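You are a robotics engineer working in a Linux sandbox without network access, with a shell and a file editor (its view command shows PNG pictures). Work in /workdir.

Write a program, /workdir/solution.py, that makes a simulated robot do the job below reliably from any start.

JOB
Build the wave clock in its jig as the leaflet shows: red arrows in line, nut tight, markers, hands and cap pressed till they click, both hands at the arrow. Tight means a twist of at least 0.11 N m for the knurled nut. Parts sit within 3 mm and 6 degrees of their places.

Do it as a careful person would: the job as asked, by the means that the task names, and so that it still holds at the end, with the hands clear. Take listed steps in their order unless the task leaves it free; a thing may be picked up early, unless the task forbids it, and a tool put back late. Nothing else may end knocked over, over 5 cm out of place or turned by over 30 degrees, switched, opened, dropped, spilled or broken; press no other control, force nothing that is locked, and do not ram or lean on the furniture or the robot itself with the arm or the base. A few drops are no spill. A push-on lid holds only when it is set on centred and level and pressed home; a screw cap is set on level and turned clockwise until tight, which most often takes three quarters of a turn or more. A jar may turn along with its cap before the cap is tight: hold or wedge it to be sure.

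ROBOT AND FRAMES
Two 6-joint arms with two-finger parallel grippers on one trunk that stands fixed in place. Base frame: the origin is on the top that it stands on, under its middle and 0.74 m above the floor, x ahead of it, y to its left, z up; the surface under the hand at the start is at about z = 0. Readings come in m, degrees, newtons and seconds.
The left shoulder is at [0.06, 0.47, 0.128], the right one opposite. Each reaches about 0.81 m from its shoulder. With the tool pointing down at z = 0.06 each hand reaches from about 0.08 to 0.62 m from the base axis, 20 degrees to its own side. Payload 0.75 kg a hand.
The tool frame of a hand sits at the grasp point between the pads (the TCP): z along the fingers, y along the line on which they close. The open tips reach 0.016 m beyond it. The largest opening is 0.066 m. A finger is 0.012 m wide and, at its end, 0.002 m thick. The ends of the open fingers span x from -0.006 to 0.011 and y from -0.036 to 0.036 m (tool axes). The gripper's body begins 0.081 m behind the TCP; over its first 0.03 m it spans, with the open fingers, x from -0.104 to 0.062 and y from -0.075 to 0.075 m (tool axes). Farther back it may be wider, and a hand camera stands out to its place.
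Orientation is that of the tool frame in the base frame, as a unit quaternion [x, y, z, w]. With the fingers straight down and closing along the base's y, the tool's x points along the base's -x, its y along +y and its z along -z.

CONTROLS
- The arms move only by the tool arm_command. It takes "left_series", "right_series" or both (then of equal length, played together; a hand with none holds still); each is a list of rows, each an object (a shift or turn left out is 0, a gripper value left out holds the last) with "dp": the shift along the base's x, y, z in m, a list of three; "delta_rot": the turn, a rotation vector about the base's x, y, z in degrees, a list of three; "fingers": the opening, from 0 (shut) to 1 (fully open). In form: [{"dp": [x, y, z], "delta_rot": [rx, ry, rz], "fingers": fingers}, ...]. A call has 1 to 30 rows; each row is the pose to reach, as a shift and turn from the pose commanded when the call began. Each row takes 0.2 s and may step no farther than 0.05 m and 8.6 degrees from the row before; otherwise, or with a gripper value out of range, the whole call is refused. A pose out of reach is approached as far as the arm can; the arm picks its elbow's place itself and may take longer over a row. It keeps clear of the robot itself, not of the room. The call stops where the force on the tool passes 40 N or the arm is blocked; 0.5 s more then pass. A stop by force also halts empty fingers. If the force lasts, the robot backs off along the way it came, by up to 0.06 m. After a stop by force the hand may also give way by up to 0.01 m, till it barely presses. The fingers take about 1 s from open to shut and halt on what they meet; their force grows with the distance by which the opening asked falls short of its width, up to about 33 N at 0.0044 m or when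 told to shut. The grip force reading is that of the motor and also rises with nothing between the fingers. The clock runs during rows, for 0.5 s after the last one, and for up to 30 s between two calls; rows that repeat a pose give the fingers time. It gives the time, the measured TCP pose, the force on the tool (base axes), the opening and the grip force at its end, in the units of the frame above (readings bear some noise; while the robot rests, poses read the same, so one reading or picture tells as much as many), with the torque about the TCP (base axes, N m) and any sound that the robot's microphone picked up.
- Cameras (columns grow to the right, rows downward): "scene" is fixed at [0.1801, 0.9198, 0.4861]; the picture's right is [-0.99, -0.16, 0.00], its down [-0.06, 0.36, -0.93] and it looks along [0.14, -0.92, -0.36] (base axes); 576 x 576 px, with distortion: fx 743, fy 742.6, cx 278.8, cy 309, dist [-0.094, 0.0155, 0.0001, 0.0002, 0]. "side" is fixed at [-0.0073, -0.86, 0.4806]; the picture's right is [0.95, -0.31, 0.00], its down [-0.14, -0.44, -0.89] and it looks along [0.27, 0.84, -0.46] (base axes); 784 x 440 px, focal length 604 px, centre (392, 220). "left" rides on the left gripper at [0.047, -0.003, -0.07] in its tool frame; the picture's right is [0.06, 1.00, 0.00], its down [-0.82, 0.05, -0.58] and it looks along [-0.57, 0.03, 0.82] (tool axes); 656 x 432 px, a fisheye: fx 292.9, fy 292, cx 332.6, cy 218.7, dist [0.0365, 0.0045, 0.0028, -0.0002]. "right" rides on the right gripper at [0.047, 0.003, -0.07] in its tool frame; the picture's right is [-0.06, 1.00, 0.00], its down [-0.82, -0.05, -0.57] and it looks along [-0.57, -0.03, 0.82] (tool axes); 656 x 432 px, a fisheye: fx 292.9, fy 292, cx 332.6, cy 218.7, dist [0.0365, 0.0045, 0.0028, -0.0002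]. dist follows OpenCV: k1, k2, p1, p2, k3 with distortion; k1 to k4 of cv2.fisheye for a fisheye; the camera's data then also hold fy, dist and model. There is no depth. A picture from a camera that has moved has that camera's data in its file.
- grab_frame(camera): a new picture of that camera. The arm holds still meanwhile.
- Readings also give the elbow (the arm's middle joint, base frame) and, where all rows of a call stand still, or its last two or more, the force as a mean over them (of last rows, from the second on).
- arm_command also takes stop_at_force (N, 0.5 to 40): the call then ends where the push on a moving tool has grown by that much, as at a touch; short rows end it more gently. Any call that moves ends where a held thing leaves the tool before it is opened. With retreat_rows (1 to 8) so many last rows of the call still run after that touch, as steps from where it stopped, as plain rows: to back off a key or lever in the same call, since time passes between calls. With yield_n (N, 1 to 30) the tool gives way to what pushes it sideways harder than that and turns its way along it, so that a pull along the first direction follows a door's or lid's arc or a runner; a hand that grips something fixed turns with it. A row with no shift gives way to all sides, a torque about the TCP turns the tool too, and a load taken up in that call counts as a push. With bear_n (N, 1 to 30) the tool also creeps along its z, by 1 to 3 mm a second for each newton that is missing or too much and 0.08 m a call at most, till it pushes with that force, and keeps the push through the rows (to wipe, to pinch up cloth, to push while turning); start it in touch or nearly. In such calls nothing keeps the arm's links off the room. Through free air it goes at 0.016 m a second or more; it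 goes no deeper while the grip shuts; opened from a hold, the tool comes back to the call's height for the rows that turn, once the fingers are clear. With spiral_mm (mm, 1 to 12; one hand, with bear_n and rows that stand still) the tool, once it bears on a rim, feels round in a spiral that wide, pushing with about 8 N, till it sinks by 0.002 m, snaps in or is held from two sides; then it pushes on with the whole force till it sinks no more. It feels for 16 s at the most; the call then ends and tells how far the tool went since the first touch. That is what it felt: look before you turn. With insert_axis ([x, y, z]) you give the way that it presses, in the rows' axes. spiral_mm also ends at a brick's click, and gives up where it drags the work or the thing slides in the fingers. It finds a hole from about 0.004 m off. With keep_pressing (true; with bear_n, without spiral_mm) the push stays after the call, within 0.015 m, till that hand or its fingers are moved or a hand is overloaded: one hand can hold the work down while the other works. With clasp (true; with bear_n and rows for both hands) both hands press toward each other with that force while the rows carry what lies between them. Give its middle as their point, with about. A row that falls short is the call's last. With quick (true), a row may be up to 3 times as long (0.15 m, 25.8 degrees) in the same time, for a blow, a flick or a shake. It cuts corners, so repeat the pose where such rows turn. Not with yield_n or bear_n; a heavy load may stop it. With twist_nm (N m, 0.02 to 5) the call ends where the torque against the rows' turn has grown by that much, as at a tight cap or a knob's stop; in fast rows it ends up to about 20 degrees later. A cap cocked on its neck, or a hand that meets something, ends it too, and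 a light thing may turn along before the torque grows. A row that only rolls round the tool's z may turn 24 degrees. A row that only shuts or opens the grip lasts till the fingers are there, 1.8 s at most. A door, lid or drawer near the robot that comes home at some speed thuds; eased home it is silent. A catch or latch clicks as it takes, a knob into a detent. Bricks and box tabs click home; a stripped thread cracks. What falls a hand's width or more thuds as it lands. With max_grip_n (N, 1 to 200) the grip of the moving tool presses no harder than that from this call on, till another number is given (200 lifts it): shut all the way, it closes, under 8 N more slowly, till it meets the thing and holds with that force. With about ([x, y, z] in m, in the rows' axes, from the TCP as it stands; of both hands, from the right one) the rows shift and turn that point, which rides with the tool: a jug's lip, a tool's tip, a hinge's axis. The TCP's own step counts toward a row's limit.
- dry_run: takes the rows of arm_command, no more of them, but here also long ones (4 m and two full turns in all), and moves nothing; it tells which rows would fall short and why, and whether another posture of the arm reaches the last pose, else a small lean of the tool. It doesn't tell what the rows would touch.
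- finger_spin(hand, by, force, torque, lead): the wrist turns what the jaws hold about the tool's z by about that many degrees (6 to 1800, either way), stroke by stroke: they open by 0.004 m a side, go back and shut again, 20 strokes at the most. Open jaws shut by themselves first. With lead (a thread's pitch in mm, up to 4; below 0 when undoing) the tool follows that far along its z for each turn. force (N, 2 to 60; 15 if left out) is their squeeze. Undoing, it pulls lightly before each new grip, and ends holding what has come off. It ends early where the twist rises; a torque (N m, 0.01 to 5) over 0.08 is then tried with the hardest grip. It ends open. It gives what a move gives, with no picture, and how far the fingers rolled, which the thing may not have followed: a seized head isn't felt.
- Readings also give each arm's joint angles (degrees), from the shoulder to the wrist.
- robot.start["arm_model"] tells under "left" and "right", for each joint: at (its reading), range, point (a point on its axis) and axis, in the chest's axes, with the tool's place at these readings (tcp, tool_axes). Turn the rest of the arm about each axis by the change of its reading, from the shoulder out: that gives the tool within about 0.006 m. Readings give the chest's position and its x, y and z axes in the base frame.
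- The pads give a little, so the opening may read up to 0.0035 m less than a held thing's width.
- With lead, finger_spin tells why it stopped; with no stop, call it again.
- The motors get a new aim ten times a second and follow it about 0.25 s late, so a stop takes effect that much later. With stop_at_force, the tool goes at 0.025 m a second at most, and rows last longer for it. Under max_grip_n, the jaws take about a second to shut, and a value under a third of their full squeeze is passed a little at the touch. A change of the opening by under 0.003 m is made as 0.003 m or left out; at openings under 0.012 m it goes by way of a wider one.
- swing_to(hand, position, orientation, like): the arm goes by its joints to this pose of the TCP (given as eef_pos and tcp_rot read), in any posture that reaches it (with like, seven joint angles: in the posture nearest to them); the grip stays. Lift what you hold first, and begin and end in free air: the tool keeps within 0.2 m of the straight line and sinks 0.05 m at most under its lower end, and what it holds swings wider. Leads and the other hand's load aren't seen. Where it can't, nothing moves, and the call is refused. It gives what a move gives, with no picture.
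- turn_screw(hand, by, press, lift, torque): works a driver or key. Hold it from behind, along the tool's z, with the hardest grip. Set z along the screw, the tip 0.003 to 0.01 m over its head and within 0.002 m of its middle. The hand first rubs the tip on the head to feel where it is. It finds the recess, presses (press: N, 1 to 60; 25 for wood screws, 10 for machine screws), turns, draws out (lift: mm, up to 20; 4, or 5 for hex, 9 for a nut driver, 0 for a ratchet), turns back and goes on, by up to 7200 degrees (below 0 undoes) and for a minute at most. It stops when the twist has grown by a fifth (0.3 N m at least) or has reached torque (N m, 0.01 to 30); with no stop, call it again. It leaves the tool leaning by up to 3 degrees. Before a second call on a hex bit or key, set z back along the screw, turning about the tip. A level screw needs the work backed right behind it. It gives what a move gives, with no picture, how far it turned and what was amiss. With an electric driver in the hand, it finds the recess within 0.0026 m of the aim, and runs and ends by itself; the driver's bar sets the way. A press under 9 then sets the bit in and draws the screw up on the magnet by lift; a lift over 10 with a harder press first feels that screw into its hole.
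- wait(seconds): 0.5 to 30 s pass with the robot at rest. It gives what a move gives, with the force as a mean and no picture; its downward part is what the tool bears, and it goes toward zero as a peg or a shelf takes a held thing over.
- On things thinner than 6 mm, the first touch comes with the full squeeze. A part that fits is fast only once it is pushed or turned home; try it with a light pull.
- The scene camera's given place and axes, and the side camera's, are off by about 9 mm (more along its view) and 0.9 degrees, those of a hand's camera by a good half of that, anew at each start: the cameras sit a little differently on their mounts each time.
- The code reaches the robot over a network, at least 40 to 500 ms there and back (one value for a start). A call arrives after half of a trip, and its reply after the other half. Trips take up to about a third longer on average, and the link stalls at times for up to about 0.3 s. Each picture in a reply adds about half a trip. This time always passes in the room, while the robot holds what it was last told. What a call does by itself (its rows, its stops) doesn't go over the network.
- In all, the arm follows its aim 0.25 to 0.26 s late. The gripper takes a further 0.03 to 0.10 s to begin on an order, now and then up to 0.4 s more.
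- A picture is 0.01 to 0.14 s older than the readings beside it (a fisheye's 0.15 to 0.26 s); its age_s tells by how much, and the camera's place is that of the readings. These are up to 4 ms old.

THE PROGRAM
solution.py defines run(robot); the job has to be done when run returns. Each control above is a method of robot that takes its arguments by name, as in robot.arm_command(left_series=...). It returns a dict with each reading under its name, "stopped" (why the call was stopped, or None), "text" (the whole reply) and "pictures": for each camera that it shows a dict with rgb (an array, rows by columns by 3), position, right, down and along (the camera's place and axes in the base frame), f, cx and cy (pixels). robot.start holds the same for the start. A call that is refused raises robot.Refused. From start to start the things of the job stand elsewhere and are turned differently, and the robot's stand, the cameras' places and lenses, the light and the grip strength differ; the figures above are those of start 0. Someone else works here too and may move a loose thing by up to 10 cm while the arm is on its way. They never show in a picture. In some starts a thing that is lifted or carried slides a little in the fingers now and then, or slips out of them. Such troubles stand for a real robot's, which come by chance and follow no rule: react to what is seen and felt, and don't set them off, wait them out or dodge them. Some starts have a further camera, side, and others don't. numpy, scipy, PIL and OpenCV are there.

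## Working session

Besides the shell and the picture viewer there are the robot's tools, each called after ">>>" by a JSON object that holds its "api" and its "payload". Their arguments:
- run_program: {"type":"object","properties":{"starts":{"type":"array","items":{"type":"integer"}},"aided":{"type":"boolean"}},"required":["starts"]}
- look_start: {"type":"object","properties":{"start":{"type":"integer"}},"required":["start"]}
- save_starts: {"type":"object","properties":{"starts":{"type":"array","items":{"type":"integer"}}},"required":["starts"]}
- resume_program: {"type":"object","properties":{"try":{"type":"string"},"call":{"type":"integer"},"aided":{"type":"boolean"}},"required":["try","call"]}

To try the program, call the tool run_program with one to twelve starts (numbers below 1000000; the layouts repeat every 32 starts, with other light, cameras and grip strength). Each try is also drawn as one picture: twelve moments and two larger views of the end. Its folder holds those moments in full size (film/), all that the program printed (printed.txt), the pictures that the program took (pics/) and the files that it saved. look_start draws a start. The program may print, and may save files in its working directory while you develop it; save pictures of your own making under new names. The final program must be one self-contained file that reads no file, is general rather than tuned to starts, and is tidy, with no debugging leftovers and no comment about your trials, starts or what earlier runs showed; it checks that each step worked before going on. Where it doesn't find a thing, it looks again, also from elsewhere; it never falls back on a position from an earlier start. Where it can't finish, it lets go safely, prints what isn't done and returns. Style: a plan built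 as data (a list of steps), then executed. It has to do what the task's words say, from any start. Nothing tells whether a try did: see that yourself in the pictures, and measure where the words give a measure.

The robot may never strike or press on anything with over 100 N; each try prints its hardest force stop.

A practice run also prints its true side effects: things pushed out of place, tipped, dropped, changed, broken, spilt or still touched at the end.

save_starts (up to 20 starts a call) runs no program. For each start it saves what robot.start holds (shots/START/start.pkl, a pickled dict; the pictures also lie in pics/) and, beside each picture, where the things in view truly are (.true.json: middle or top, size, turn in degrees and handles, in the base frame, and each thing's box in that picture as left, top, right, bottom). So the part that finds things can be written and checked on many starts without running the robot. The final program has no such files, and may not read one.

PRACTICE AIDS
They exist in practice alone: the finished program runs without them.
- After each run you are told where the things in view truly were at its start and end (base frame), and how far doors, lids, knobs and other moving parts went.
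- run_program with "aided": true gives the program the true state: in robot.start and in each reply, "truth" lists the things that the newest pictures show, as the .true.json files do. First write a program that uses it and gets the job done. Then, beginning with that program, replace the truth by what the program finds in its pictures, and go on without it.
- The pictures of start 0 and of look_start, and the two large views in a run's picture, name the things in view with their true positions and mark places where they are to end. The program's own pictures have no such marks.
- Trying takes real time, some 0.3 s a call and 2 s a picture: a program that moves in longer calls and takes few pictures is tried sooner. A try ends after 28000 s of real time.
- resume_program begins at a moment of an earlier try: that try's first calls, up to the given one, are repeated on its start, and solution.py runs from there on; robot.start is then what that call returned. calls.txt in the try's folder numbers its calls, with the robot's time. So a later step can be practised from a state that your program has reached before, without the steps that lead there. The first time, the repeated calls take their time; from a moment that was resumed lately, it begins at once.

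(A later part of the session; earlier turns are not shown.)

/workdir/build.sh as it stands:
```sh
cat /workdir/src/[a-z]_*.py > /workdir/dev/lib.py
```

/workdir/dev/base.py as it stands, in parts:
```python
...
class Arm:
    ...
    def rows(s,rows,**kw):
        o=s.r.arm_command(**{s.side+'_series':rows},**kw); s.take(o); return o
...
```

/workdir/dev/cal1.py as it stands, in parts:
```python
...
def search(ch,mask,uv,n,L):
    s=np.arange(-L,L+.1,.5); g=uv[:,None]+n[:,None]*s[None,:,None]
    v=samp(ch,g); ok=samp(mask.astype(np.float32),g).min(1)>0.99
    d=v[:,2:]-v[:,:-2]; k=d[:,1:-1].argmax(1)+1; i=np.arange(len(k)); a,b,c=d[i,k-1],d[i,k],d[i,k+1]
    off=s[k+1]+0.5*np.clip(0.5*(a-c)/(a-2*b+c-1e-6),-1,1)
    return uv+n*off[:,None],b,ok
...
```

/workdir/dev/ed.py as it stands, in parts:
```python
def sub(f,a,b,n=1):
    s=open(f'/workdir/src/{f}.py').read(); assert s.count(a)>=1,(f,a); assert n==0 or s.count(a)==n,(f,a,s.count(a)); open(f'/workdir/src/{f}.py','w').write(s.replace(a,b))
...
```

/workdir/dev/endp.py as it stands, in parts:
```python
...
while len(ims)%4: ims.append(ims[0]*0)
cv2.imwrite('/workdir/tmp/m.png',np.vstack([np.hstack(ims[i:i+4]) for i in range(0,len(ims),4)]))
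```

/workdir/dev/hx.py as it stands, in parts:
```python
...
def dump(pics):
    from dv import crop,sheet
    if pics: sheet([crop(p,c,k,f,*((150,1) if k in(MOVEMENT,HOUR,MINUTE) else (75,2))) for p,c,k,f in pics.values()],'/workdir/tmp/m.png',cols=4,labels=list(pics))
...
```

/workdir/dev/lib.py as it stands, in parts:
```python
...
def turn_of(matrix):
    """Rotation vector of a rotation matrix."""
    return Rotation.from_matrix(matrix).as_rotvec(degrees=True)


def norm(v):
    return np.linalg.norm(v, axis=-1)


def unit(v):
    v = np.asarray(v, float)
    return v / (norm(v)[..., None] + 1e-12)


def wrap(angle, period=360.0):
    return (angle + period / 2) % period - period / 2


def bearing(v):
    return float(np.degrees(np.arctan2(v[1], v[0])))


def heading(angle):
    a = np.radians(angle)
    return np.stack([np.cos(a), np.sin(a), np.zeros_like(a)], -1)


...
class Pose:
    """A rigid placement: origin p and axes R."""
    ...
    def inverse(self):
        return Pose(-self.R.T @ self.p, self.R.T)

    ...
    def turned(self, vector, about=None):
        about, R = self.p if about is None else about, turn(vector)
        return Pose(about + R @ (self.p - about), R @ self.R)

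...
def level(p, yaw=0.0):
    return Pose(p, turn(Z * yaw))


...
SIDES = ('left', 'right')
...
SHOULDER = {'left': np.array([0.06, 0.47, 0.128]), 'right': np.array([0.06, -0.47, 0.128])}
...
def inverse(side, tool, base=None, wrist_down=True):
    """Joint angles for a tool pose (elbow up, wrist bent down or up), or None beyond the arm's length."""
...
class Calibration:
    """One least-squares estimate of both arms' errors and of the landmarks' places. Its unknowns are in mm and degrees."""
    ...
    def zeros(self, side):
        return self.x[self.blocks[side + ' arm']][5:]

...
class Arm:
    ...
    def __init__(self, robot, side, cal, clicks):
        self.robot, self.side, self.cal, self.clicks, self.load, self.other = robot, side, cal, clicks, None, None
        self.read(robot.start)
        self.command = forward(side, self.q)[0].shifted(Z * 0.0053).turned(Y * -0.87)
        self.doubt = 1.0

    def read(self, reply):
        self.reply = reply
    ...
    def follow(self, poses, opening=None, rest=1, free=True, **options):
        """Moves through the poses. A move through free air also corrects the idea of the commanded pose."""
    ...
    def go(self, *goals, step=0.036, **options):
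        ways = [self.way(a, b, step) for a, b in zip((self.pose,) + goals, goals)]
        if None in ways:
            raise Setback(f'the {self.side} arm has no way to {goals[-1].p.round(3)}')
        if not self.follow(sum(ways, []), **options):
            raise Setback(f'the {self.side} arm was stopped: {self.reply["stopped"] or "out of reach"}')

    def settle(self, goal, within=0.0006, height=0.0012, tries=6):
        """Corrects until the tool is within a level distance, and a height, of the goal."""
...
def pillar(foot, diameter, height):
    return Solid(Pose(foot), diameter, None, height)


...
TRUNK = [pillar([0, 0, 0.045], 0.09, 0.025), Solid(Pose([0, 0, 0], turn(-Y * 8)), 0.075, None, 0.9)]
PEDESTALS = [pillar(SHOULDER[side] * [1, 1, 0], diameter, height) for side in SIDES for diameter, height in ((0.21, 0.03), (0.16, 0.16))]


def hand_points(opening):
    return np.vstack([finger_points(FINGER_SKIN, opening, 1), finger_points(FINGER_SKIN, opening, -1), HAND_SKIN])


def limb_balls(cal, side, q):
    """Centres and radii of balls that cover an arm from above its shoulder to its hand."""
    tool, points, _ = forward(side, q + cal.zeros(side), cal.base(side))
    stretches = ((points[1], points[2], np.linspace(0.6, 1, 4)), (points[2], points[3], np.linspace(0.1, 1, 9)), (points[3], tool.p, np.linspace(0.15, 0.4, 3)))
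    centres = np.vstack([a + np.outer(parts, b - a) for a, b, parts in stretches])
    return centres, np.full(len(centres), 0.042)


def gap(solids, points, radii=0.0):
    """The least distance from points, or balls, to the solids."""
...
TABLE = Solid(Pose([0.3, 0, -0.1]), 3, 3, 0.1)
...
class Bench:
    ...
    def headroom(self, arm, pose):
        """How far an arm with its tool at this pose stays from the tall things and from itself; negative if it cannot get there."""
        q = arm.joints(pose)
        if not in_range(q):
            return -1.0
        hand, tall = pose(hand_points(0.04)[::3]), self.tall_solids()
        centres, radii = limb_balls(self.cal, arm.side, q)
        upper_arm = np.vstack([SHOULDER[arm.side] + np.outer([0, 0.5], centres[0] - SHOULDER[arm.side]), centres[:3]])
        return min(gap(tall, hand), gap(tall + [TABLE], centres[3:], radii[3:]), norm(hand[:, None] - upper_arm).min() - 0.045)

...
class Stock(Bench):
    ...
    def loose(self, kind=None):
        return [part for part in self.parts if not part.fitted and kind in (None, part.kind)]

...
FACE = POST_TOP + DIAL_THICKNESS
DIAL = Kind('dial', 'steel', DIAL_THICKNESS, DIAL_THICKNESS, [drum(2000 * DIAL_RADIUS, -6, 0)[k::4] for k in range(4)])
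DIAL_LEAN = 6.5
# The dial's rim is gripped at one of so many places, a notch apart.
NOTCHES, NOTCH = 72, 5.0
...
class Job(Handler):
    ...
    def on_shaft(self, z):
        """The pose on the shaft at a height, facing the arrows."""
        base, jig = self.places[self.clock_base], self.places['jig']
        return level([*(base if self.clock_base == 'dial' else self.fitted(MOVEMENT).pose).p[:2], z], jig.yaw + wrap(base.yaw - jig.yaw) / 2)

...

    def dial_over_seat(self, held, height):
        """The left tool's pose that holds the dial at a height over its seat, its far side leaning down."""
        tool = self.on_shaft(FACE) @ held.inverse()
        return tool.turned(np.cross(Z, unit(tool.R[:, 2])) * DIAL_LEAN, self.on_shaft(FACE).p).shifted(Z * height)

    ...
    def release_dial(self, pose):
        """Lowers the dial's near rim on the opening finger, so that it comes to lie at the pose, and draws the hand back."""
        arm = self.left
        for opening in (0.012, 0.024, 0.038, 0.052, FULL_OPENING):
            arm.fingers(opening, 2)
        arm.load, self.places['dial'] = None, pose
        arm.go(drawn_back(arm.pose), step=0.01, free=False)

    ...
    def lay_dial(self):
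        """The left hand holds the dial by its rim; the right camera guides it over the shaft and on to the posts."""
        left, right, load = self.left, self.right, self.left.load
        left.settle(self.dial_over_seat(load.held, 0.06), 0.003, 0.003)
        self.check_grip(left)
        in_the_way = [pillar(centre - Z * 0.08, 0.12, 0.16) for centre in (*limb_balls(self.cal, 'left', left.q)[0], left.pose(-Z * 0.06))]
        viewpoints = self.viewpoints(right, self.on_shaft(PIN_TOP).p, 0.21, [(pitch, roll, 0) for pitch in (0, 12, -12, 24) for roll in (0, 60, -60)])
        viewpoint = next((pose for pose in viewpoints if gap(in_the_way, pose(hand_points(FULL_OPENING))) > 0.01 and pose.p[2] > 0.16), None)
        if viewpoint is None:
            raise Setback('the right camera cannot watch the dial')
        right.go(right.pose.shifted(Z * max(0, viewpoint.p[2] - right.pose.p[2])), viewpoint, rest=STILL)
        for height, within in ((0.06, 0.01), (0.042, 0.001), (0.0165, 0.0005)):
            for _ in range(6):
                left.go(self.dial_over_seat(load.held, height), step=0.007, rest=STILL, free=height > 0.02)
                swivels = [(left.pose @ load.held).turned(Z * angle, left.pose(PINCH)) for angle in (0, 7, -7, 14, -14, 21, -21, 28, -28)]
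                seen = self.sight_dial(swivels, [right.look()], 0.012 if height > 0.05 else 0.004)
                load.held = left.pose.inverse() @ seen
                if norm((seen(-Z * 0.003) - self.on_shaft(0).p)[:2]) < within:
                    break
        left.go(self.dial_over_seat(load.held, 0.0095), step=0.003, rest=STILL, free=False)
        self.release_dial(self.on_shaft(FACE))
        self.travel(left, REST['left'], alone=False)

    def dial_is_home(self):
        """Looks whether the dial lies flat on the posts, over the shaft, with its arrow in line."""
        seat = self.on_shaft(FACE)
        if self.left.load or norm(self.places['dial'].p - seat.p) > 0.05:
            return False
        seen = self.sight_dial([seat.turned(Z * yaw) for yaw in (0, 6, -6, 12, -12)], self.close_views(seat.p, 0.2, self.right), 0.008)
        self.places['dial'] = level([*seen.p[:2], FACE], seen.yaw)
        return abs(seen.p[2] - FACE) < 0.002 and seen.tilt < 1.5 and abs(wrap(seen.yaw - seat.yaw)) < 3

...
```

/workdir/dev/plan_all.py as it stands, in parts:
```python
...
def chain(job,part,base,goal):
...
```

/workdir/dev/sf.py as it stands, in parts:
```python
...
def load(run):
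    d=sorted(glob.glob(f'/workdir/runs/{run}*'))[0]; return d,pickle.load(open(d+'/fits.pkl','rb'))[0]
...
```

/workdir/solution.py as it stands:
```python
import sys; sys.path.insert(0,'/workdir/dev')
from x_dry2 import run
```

```bash
cd /workdir; cp tmp/solution_043.py solution.py; cd dev; cat > dry2.py <<'E'
from lib import *
import pickle,re,collections
D=pickle.load(open('../runs/044_start27/dry.pkl','rb'))
print(collections.Counter((d[0][0],re.sub(r'[-\d.,]+','',d[3])[:110]) for d in D).most_common(14))
cal=Calibration(); rows=[]
hand=hand_points(0.066)
for tag,side,P,t in D:
    m=re.search(r'fall short: row ([\d, ]+)',t)
    bad=[int(x)-3 for x in re.findall(r'\d+',m.group(1))] if m else []
    why=re.search(r'\(row \d+: ([^;)]*)',t); why=why and why.group(1)
    if bad and (min(bad)<1 or 'body' not in why): continue
    k=min(bad) if bad else None
    pose=Pose(*P[k if k is not None else -1]); c=SHOULDER[side]*[1,1,0] if tag[0]=='foot' else np.zeros(3)
    q=inverse(side,pose); 
    pts=pose(hand); r=norm((pts-c)[:,:2]); i=r.argmin()
    cen,rad=limb_balls(cal,side,q); tall=TRUNK+PEDESTALS
    ua=np.vstack([SHOULDER[side]+np.outer([0,.5],cen[0]-SHOULDER[side]),cen[:3]]); h=pose(hand_points(.04)[::3])
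    hr=min(gap(tall,h),gap(tall+[TABLE],cen[3:],rad[3:]),norm(h[:,None]-ua).min()-.045)
    rows.append((tag[0],k is not None,hr,r[i],pts[i,2],norm((pose.p-c)[:2]),norm((pose(-Z*.2)-c)[:2]),tag[5],tag[3],q))
for kind in('foot','trunk'):
    R=[r for r in rows if r[0]==kind and r[1]]
    print(kind,len(R),'never',sum(r[0]==kind and not r[1] for r in rows),'headroom at first refusal',np.percentile([r[2] for r in R],[0,10,50,75,90,100]).round(3) if R else '')
    for r in sorted(R,key=lambda r:-r[2])[:22]: print('  hr %.3f hand r %.3f z %.3f tcp r %.3f wrist r %.3f z %.3f pitch %.0f'%r[2:9],r[9].round())
pickle.dump(rows,open('/workdir/tmp/dryrows.pkl','wb'))
E
python3 dry2.py
```

```text
[(('foot', 'every row is in reach'), 40), (('trunk', 'every row is in reach'), 16), (('foot', "right hand would fall short: row              (row : the arm would meet the robot's body; short by  m and  deg"), 15), (('foot', "right hand would fall short: row                 (row : the arm would meet the robot's body; short by  m and  "), 14), (('foot', "right hand would fall short: row             (row : the arm would meet the robot's body; short by  m and  degr"), 14), (('foot', "right hand would fall short: row    (row : the arm would meet the robot's body; short by  m and  degrees; no c"), 14), (('foot', "right hand would fall short: row               (row : the arm would meet the robot's body; short by  m and  de"), 13), (('trunk', 'right hand would fall short: row                             (row : joint  at its end ( is at the shoulder); s'), 12), (('trunk', "right hand would fall short: row          (row : the arm would meet the robot's body; short by  m and  degrees"), 12), (('foot', "right hand would fall short: row            (row : the arm would meet the robot's body; short by  m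 and  degre"), 10), (('foot', 'right hand would fall short: row                             (row : joint  at its end ( is at the shoulder); s'), 10), (('foot', "left hand would fall short: row                (row : the arm would meet the robot's body; short by  m and  de"), 9), (('foot', "right hand would fall short: row                (row : the arm would meet the robot's body; short by  m and  d"), 9), (('foot', "right hand would fall short: row        (row : the arm would meet the robot's body; short by  m and  degrees; "), 8)]
foot 189 never 40 headroom at first refusal [-0.034 -0.016  0.005  0.017  0.023  0.04 ]
  hr 0.040 hand r 0.109 z 0.127 tcp r 0.150 wrist r 0.229 z 0.070 pitch -25 [-31. -13. 140.  -6.  77. -91.]
  hr 0.038 hand r 0.111 z 0.076 tcp r 0.144 wrist r 0.266 z 0.070 pitch -38 [-37.  -3. 135.   1.  85.  44.]
  hr 0.038 hand r 0.108 z 0.132 tcp r 0.144 wrist r 0.238 z 0.070 pitch -28 [ -40.  -11.  139.    0.   79. -117.]
  hr 0.033 hand r 0.113 z 0.099 tcp r 0.210 wrist r 0.168 z 0.018 pitch 19 [-29. -17. 156. -30.  35. 118.]
  hr 0.031 hand r 0.106 z 0.098 tcp r 0.216 wrist r 0.150 z 0.025 pitch 20 [-32. -23. 158.  -9.  25. -67.]
  hr 0.029 hand r 0.105 z 0.080 tcp r 0.216 wrist r 0.155 z 0.018 pitch 34 [  8. -13. 160. -58.  39. -38.]
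  hr 0.029 hand r 0.112 z 0.081 tcp r 0.162 wrist r 0.231 z 0.018 pitch -28 [-24.  -3. 145. -18.  63. -30.]
  hr 0.029 hand r 0.105 z 0.098 tcp r 0.210 wrist r 0.147 z 0.025 pitch 20 [ 26. -23. 159.  19.  28.  74.]
  hr 0.029 hand r 0.109 z 0.118 tcp r 0.192 wrist r 0.180 z 0.018 pitch 4 [ 32. -17. 153.   4.  41.  95.]
  hr 0.028 hand r 0.102 z 0.133 tcp r 0.162 wrist r 0.200 z 0.045 pitch -14 [-10. -17. 147.  -8.  62. 125.]
  hr 0.027 hand r 0.107 z 0.101 tcp r 0.240 wrist r 0.207 z 0.025 pitch 31 [-29.  -7. 149.  47.  45. 106.]
  hr 0.027 hand r 0.105 z 0.110 tcp r 0.198 wrist r 0.168 z 0.018 pitch 9 [ 38. -19. 155.  -5.  35. -74.]
  hr 0.026 hand r 0.108 z 0.145 tcp r 0.156 wrist r 0.219 z 0.045 pitch -19 [-43. -12. 144.   4.  67.  78.]
  hr 0.025 hand r 0.097 z 0.093 tcp r 0.156 wrist r 0.173 z 0.025 pitch -5 [-20. -20. 153.  -3.  51. -33.]
  hr 0.024 hand r 0.106 z 0.057 tcp r 0.120 wrist r 0.231 z 0.070 pitch -35 [ 11. -10. 142.   5.  83.  -8.]
  hr 0.024 hand r 0.097 z 0.113 tcp r 0.156 wrist r 0.209 z 0.018 pitch -24 [ 11.  -8. 148. -18.  59.  83.]
  hr 0.024 hand r 0.100 z 0.115 tcp r 0.162 wrist r 0.197 z 0.025 pitch -11 [ 51. -14. 149.  -3.  55. 105.]
  hr 0.024 hand r 0.103 z 0.107 tcp r 0.192 wrist r 0.168 z 0.018 pitch 15 [ -52.  -18.  155.   23.   40. -140.]
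  hr 0.024 hand r 0.104 z 0.089 tcp r 0.174 wrist r 0.174 z 0.025 pitch 0 [-13. -20. 153.   0.  47.  46.]
  hr 0.023 hand r 0.103 z 0.121 tcp r 0.174 wrist r 0.171 z 0.018 pitch 1 [-39. -19. 154.  -1.  44. 126.]
  hr 0.023 hand r 0.105 z 0.113 tcp r 0.156 wrist r 0.212 z 0.018 pitch -19 [ -27.   -9.  147.    9.   59. -101.]
  hr 0.023 hand r 0.100 z 0.190 tcp r 0.168 wrist r 0.168 z 0.045 pitch -0 [ -32.  -25.  152.   -0.   53. -133.]
trunk 136 never 16 headroom at first refusal [-0.043 -0.026 -0.013 -0.001  0.011  0.022]
  hr 0.022 hand r 0.049 z 0.028 tcp r 0.086 wrist r 0.208 z 0.018 pitch 41 [ 75.  16. 123.  61.  46. 159.]
  hr 0.021 hand r 0.050 z 0.027 tcp r 0.086 wrist r 0.181 z 0.018 pitch 36 [ 84.  13. 127.  58.  10. -65.]
  hr 0.019 hand r 0.049 z 0.080 tcp r 0.092 wrist r 0.177 z 0.025 pitch 32 [101.   7. 131. -51.  22. 103.]
  hr 0.019 hand r 0.046 z 0.007 tcp r 0.080 wrist r 0.189 z 0.018 pitch 41 [  76.   20.  117.   70.   29. -104.]
  hr 0.018 hand r 0.042 z 0.115 tcp r 0.092 wrist r 0.163 z 0.018 pitch -26 [78. 37. 80. 19. 82. 14.]
  hr 0.017 hand r 0.041 z 0.084 tcp r 0.092 wrist r 0.155 z 0.018 pitch 22 [ 82.  16. 115.  21.  32. 156.]
  hr 0.016 hand r 0.038 z 0.082 tcp r 0.104 wrist r 0.104 z 0.018 pitch -0 [ 86.  39.  71.   0.  70. -63.]
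  hr 0.016 hand r 0.031 z 0.103 tcp r 0.098 wrist r 0.130 z 0.018 pitch -19 [81. 26. 96. 15. 70.  2.]
  hr 0.016 hand r 0.050 z 0.091 tcp r 0.074 wrist r 0.184 z 0.025 pitch 35 [  87.    9.  130.   53.   12. -135.]
  hr 0.015 hand r 0.053 z 0.040 tcp r 0.086 wrist r 0.170 z 0.045 pitch -26 [ 81.  50.  49.  16. 102.  17.]
  hr 0.013 hand r 0.030 z 0.094 tcp r 0.098 wrist r 0.120 z 0.025 pitch -13 [84. 39. 71.  2. 83. 19.]
  hr 0.012 hand r 0.034 z 0.105 tcp r 0.098 wrist r 0.125 z 0.018 pitch 11 [ 87.  16. 113.   2.  41.  38.]
  hr 0.012 hand r 0.038 z 0.101 tcp r 0.080 wrist r 0.172 z 0.045 pitch 35 [ 94.   6. 129.  52.  23.  37.]
  hr 0.012 hand r 0.027 z 0.131 tcp r 0.092 wrist r 0.118 z 0.045 pitch -13 [ 84.  36.  73.   5.  84. 165.]
  hr 0.010 hand r 0.030 z 0.104 tcp r 0.104 wrist r 0.107 z 0.025 pitch -1 [ 87.  43.  64.   0.  75. -61.]
  hr 0.009 hand r 0.033 z 0.080 tcp r 0.116 wrist r 0.090 z 0.025 pitch 20 [ 87.  25.  97. -12.  40. -27.]
  hr 0.008 hand r 0.024 z 0.131 tcp r 0.086 wrist r 0.130 z 0.045 pitch -24 [ 83.  38.  71.   9.  93. 164.]
  hr 0.008 hand r 0.010 z 0.217 tcp r 0.074 wrist r 0.151 z 0.070 pitch 32 [ 80.  17. 105.  34.  39. -85.]
  hr 0.007 hand r 0.038 z 0.082 tcp r 0.092 wrist r 0.092 z 0.018 pitch -0 [ 89.  41.  68.  -0.  71. -85.]
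  hr 0.006 hand r 0.026 z 0.110 tcp r 0.086 wrist r 0.108 z 0.045 pitch 14 [ 84.  28.  87.  12.  55. 111.]
  hr 0.005 hand r 0.031 z 0.089 tcp r 0.098 wrist r 0.098 z 0.025 pitch 0 [ 86.  26.  94.   0.  61. -20.]
  hr 0.005 hand r 0.041 z 0.123 tcp r 0.092 wrist r 0.151 z 0.025 pitch 20 [109.  12. 119. -27.  43. 134.]
```

```bash
cd /workdir; cat > dev/lastp.py <<'E'
# montage of pictures of a run: python lastp.py run from to (indices into its hand pictures)
import sys,glob,cv2,numpy as np
P=sorted(glob.glob(f'/workdir/runs/{sys.argv[1]}/pics/*.png'),key=lambda p:int(p.split('/')[-1].split('_')[0]))[int(sys.argv[2]):int(sys.argv[3]) or None]
ims=[]
for p in P:
    im=cv2.resize(cv2.imread(p)[20:340,130:530],None,fx=.64,fy=.64,interpolation=cv2.INTER_AREA); cv2.putText(im,p.split('/')[-1][:-4],(4,14),0,0.45,(255,0,255),1); ims.append(im)
while len(ims)%5: ims.append(ims[0]*0)
cv2.imwrite('/workdir/tmp/m.png',np.vstack([np.hstack(ims[i:i+5]) for i in range(0,len(ims),5)]))
E
python3 dev/lastp.py 043_start110 -35 -5
```

```text
(no output)
```

View /workdir/tmp/m.png

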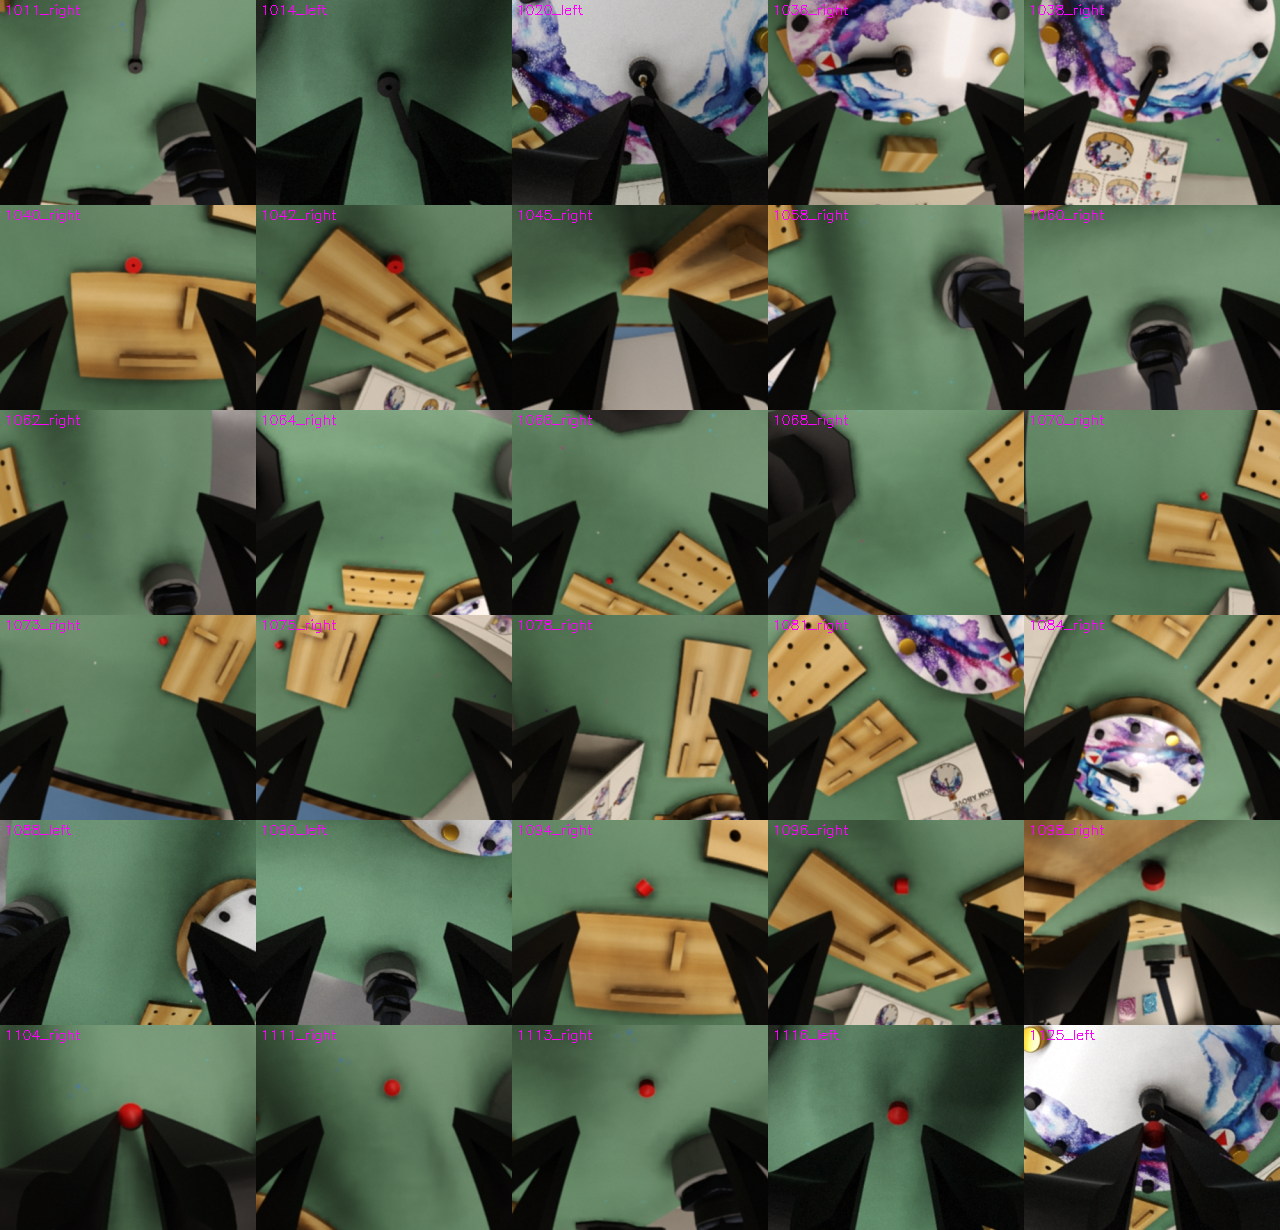

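```bash
cd /workdir/dev; cat ed.py; cat plan_all.py; python3 - <<'E'
from ed import *
sub('e_arm',"""        self.doubt = 1.0

    def read""","""        self.doubt, self.dead_ends = 1.0, []

    def read""")
sub('e_arm',"""        if not self.follow(sum(ways, []), **options):
            raise""","""        if not self.follow(sum(ways, []), **options):
            if not self.reply['stopped']:
                self.dead_ends.append(self.pose)
            raise""")
sub('g_room',"""for diameter, height in ((0.21, 0.03), (0.16, 0.16))]
""","""for diameter, height in ((0.21, 0.03), (0.16, 0.16))]
# The robot does not let its hands come nearer to its shoulders than this.
KEEP_OUT = [pillar(SHOULDER[side] * [1, 1, 0], 0.208, 0.2) for side in SIDES]
""")
sub('h_bench','''"""How far an arm with its tool at this pose stays from the tall things and from itself; negative if it cannot get there."""''',
'''"""How far an arm with its tool at this pose stays from the tall things, itself and where it once fell short; negative if out of reach."""''')
sub('h_bench',"""        return min(gap(tall, hand), gap(tall + [TABLE], centres[3:], radii[3:]), norm(hand[:, None] - upper_arm).min() - 0.045)""",
"""        barred = [norm(np.maximum(pose.p - end.p, [-1, -1, 0])) + norm(turn_of(pose.R @ end.R.T)) / 1000 - 0.01 for end in arm.dead_ends]
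        return min(gap(tall + KEEP_OUT, hand), gap(tall + [TABLE], centres[3:], radii[3:]), norm(hand[:, None] - upper_arm).min() - 0.045, *barred)""")
sub('k_job',"""DIAL_LEAN = 6.5
""","""DIAL_LEAN, POCKET_PLAY = 6.5, 1.4
""")
sub('k_job',"""    def dial_over_seat(self, held, height):""","""    def dial_seat(self):
        \"\"\"Where the dial is laid: a little clockwise of the arrow, since the nut will turn the movement that way by its play in the pocket.\"\"\"
        return self.on_shaft(FACE).turned(-Z * POCKET_PLAY)

    def dial_over_seat(self, held, height):""")
sub('k_job',"""        tool = self.on_shaft(FACE) @ held.inverse()
        return tool.turned(np.cross(Z, unit(tool.R[:, 2])) * DIAL_LEAN, self.on_shaft(FACE).p)""","""        seat = self.dial_seat()
        tool = seat @ held.inverse()
        return tool.turned(np.cross(Z, unit(tool.R[:, 2])) * DIAL_LEAN, seat.p)""")
sub('k_job',"self.release_dial(self.on_shaft(FACE))","self.release_dial(self.dial_seat())")
sub('k_job',"""        seat = self.on_shaft(FACE)
        if self.left.load""","""        seat = self.dial_seat()
        if self.left.load""")
E
sh ../build.sh; diff <(cat ../tmp/solution_043.py) lib.py
```

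```text
def sub(f,a,b,n=1):
    s=open(f'/workdir/src/{f}.py').read(); assert s.count(a)>=1,(f,a); assert n==0 or s.count(a)==n,(f,a,s.count(a)); open(f'/workdir/src/{f}.py','w').write(s.replace(a,b))
def redef(f,name,new,indent='    '):
    """replace a whole def (with its decorators)"""
    import re
    s=open(f'/workdir/src/{f}.py').read()
    m=list(re.finditer(rf'^(?:{indent}@\w+\n)?{indent}def {name}\(.*\n(?:(?:{indent}    .*)?\n)*',s,re.M)); assert len(m)==1,(name,len(m))
    m=m[0]; old=m.group(0); tail=old[len(old.rstrip('\n')):]
    open(f'/workdir/src/{f}.py','w').write(s[:m.start()]+(new.strip('\n')+tail if new else '')+s[m.end():])
# offline: can every loose part be brought to its place? python plan_all.py run_start ...
from sf import *
import time,copy
def chain(job,part,base,goal):
    out=''
    for _ in range(5):
        for a in job.arms.values(): a.q=job.cal.joints(a.side,REST[a.side]); a.width=.066
        m=job.plan_move(part,base,spun(part.kind,goal))
        if m: return out+m[0].side[0]
        got=[]
        job.take=lambda *mv: got.append(mv); job.set_down=lambda arm:None
        try: job.restage(part)
        except Setback as e: return out+'FAIL'
        arm,tool,l=got[0]; p=job.places[l.base]@l.goal; t=p.tilt
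        if 95<t<120 or 10<t<30: ax=unit(np.cross(Z,p.R[:,2])); p=part.kind.resting(part.kind.middle(p)*[1,1,0],turn(ax*(90*(t>50)-t))@p.R)
        part.pose=p; out+=f'{arm.side[0]}{t:.0f}>'
    return out+'LOOP'
for run in sys.argv[1:]:
    d=glob.glob(f'/workdir/runs/{run.replace("_","_start")}')[0]; t0=time.process_time()
    try: n,job=pickle.load(open(d+'/ck_3.pkl','rb'))
    except Exception as e: print(run,'old'); continue
    jig=job.places['jig']; res=[]
    mv=job.loose(MOVEMENT)[0]; res.append('M:'+chain(job,mv,'jig',level(Z*(POCKET_FLOOR+.0015)))); mv.pose,mv.fitted=jig@level(Z*POCKET_FLOOR),True
    for p in job.loose():
        if norm((p.middle-jig.p)[:2])<DIAL_RADIUS+.025:
            got=[]; job.take=lambda *m: got.append(m); job.set_down=lambda arm:None
            try: job.restage(p); l=got[0][2]; p.pose=job.places[l.base]@l.goal; res.append('clr')
            except Setback: res.append('clrFAIL')
    job.places['dial']=jig@level(Z*FACE); job.clock_base='dial'
    todo=[(RUBBER,level(Z*-.003)),(BRASS,level(Z*.006)),(NUT,level(Z*(SHOULDER_TOP-FACE)))]+[(SMALL if h%3 else LARGE,level(dial_hole(h))) for h in MARKER_ORDER]+[(k,level(Z*(SEATS[k]-FACE))) for k in(HOUR,MINUTE,CAP)]
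    for k,goal in todo[1:]:
        if not job.loose(k): res.append(k.name[:2]+':none'); continue
        p=min(job.loose(k),key=lambda p:norm(p.middle-job.places['dial'](goal.p)))
        if k is CAP and os.environ.get('CAPT'): p.pose=CAP.resting(np.array([*p.middle[:2],job.floor(p.middle)]),turn(Z*(n*37%360))@turn(Y*float(os.environ['CAPT'])))
        res.append(f'{k.name[:2]}{p.pose.tilt:.0f}:'.replace('0:',':',1 if p.pose.tilt<0.5 else 0)+chain(job,p,'dial',goal)); p.pose,p.fitted=job.places['dial']@goal,True
    print(run,' '.join(r for r in res if len(r)>4 or r[:3]=='clr'),'cpu%.0f'%(time.process_time()-t0),flush=True)
703c703
<         self.doubt = 1.0
---
>         self.doubt, self.dead_ends = 1.0, []
796a797,798
>             if not self.reply['stopped']:
>                 self.dead_ends.append(self.pose)
1018a1021,1022
> # The robot does not let its hands come nearer to its shoulders than this.
> KEEP_OUT = [pillar(SHOULDER[side] * [1, 1, 0], 0.208, 0.2) for side in SIDES]
1118c1122
<         """How far an arm with its tool at this pose stays from the tall things and from itself; negative if it cannot get there."""
---
>         """How far an arm with its tool at this pose stays from the tall things, itself and where it once fell short; negative if out of reach."""
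1125c1129,1130
<         return min(gap(tall, hand), gap(tall + [TABLE], centres[3:], radii[3:]), norm(hand[:, None] - upper_arm).min() - 0.045)
---
>         barred = [norm(np.maximum(pose.p - end.p, [-1, -1, 0])) + norm(turn_of(pose.R @ end.R.T)) / 1000 - 0.01 for end in arm.dead_ends]
>         return min(gap(tall + KEEP_OUT, hand), gap(tall + [TABLE], centres[3:], radii[3:]), norm(hand[:, None] - upper_arm).min() - 0.045, *barred)
1840c1845
< DIAL_LEAN = 6.5
---
> DIAL_LEAN, POCKET_PLAY = 6.5, 1.4
1948a1954,1957
>     def dial_seat(self):
>         """Where the dial is laid: a little clockwise of the arrow, since the nut will turn the movement that way by its play in the pocket."""
>         return self.on_shaft(FACE).turned(-Z * POCKET_PLAY)
> 
1951,1952c1960,1962
<         tool = self.on_shaft(FACE) @ held.inverse()
<         return tool.turned(np.cross(Z, unit(tool.R[:, 2])) * DIAL_LEAN, self.on_shaft(FACE).p).shifted(Z * height)
---
>         seat = self.dial_seat()
>         tool = seat @ held.inverse()
>         return tool.turned(np.cross(Z, unit(tool.R[:, 2])) * DIAL_LEAN, seat.p).shifted(Z * height)
2091c2101
<         self.release_dial(self.on_shaft(FACE))
---
>         self.release_dial(self.dial_seat())
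2096c2106
<         seat = self.on_shaft(FACE)
---
>         seat = self.dial_seat()
```

```bash
cd /workdir/dev; sed -i 's/hr=min(gap(tall,h)/hr=min(gap(tall+KEEP_OUT,h)/' dry2.py; python3 dry2.py | grep -A4 "^foot"; sed -i "s/    jig=job.places\['jig'\]; res=\[\]/    for a in job.arms.values(): a.dead_ends=[]\n    jig=job.places['jig']; res=[]/" plan_all.py
cat > plan_mv.py <<'E'
# offline: movement near the right pedestal
import sys; sys.argv=sys.argv[:1]
from plan_all import *
n,job=pickle.load(open('/workdir/runs/042_start59/ck_3.pkl','rb'))
for a in job.arms.values(): a.dead_ends=[]
mv=job.loose(MOVEMENT)[0]; rng=np.random.default_rng(0)
P=[mv.pose]+[level(SHOULDER['right']*[1,1,0]+r*heading(rng.uniform(-10,80)),rng.uniform(0,360)) for r in (0.145,0.15,0.16,0.17,0.19) for _ in range(6)]
for p in P:
    mv.pose=p; t=time.process_time(); print('%.3f b%.0f rel%.0f'%(norm((p.p-SHOULDER['right'])[:2]),bearing(p.p-SHOULDER['right']),wrap(p.yaw-bearing(p.p-SHOULDER['right']),90)),chain(job,mv,'jig',level(Z*(POCKET_FLOOR+.0015))),'%.0fs'%(time.process_time()-t),end=' | ',flush=True)
E
python3 plan_mv.py
```

```text
foot 189 never 40 headroom at first refusal [-0.074 -0.045 -0.019 -0.005  0.006  0.021]
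  hr 0.021 hand r 0.115 z 0.044 tcp r 0.150 wrist r 0.256 z 0.045 pitch -34 [  35.   -2.  139.    9.   76. -135.]
  hr 0.019 hand r 0.108 z 0.079 tcp r 0.150 wrist r 0.235 z 0.025 pitch -32 [ 12.  -2. 144.  15.  68.  81.]
  hr 0.018 hand r 0.112 z 0.064 tcp r 0.150 wrist r 0.258 z 0.018 pitch -43 [ 51.   8. 140. -19.  73. 102.]
  hr 0.017 hand r 0.111 z 0.020 tcp r 0.150 wrist r 0.249 z 0.018 pitch -39 [ -3.   4. 142. -18.  70. 122.]
0.172 b13 rel6 r 1s | 0.145 b47 rel-40 r 0s | 0.145 b-6 rel12 r0>r 2s | 0.145 b63 rel-5 r0>l 2s | 0.145 b45 rel38 r 0s | 0.145 b39 rel28 r0>l 2s | 0.145 b63 rel28 r0>l 2s | 0.150 b67 rel35 r0>l 3s | 0.150 b56 rel8 r0>r 2s | 0.150 b68 rel37 r 1s | 0.150 b17 rel-45 r 0s | 0.150 b-7 rel-38 r 0s | 0.150 b50 rel3 r 0s | 0.160 b45 rel3 r 1s | 0.160 b80 rel3 r0>l 2s | 0.160 b52 rel2 r 1s | 0.160 b52 rel-2 r 1s | 0.160 b2 rel-12 r0>l 2s | 0.160 b37 rel-16 r 0s | 0.170 b34 rel16 r0>l 2s | 0.170 b74 rel-35 r 1s | 0.170 b41 rel-16 r 1s | 0.170 b43 rel-12 r 1s | 0.170 b25 rel25 r0>l 2s | 0.170 b10 rel34 r 0s | 0.190 b-2 rel32 r 1s | 0.190 b61 rel25 r 1s | 0.190 b69 rel42 r 1s | 0.190 b20 rel34 r 1s | 0.190 b31 rel-14 r 1s | 0.190 b11 rel8 r 1s | 
```

```bash
cd /workdir/dev; (python3 plan_all.py 042_32 042_33 042_43 042_50 042_57 > ../tmp/pa1.txt 2>&1 &  python3 plan_all.py 042_58 042_59 042_67 042_77 042_93 > ../tmp/pa2.txt 2>&1; wait); cat ../tmp/pa1.txt ../tmp/pa2.txt
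```

```text
042_32 clr clr sm:r0>l sm:r0>l ho:r0>l mi:r0>l cpu33
042_33 sm53:r0>r sm:r0>l sm:r0>l ho:r0>l mi:r0>l cpu26
042_43 M:r0>l sm:r0>l ho:r0>l mi1:r0>l cpu31
042_50 la:r0>l sm:r0>l sm:r0>l ho:r0>l mi:r0>l cpu34
042_57 M:r0>l la:r0>l sm:r0>l sm:r0>l ho:r0>l mi:r0>l cpu30
042_58 la:r0>l sm:r0>l sm:r0>l ho:r0>l mi:r0>l cpu30
042_59 clr cpu28
042_67 sm:r0>l sm:r0>l ho:r0>l mi:r0>l re180:r90>r20>l cpu35
042_77 la44:r sm:r0>l ho:r0>l mi1:r0>l cpu37
042_93 clr sm53:r0>r sm:r0>l ho1:r0>l re90:r0>l cpu32
```

```bash
cd /workdir; head -c 400 $(ls shots/27/pics/*.true.json | head -1); echo; python3 - <<'E'
import pickle,numpy as np
R=[r for r in pickle.load(open('/workdir/tmp/dryrows.pkl','rb')) if r[0]=='foot']
print('first refusal with hr>0.011:',sorted((round(r[5],3),int(r[8]),float(r[7])) for r in R if r[1] and r[2]>0.011))
print('low poses: tcp r at first refusal',np.percentile([r[5] for r in R if r[1] and r[7]<0.03],[0,5,25,50]).round(3))
E
grep -h "examine\|plan_move" runs/03[6-9]*/log.txt runs/04*/log.txt | python3 -c "
import sys,re,numpy as np
o=set()
for l in sys.stdin:
    m=re.search(r'plan_move (\w+ \w+) \[\s*(-?[\d.]+),?\s+(-?[\d.]+)',l)
    if m:
        x,y=float(m.group(2)),float(m.group(3)); r=np.hypot(x-60,abs(y)-470)
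        if r<215: o.add((round(r),m.group(1)))
print(sorted(o))"
```

```text
{"time_s": 0.0, "things": [{"name": "clock movement", "centre": [0.213, -0.434, 0.027], "size": [0.056, 0.078, 0.054], "yaw": 109.0, "tilt": 0, "foot_top_z": [0.0, 0.055]}, {"name": "poured clock dial", "centre": [0.348, 0.311, 0.043], "size": [0.22, 0.22, 0.006], "yaw": -137.0, "tilt": 0, "foot_top_z": [0.04, 0.046], "box": [59, -88, 289, 152]}, {"name": "rubber washer", "centre": [0.411, -0.169,
first refusal with hr>0.011: [(np.float64(0.144), -37, 0.07), (np.float64(0.144), -34, 0.025), (np.float64(0.144), -34, 0.025), (np.float64(0.144), -27, 0.07), (np.float64(0.15), -43, 0.018), (np.float64(0.15), -39, 0.018), (np.float64(0.15), -34, 0.045), (np.float64(0.15), -32, 0.025), (np.float64(0.15), -24, 0.07), (np.float64(0.156), -18, 0.045), (np.float64(0.162), -28, 0.018)]
low poses: tcp r at first refusal [0.114 0.12  0.144 0.162]
[(163, 'clock movement'), (167, 'clock movement'), (172, 'clock movement'), (182, 'clock movement'), (183, 'clock movement'), (192, 'clock movement'), (193, 'clock movement'), (194, 'clock movement'), (195, 'clock movement'), (200, 'large marker'), (203, 'clock movement'), (204, 'clock movement'), (207, 'clock movement'), (208, 'large marker'), (210, 'large marker'), (212, 'clock movement'), (212, 'red cap'), (212, 'small marker'), (213, 'clock movement'), (214, 'clock movement')]
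```

```bash
cd /workdir; cp dev/driver.py solution.py; cat solution.py
```

```text
import sys
sys.path.insert(0, '/workdir/dev')
import tr
def run(robot):
    tr.drive(robot)
```

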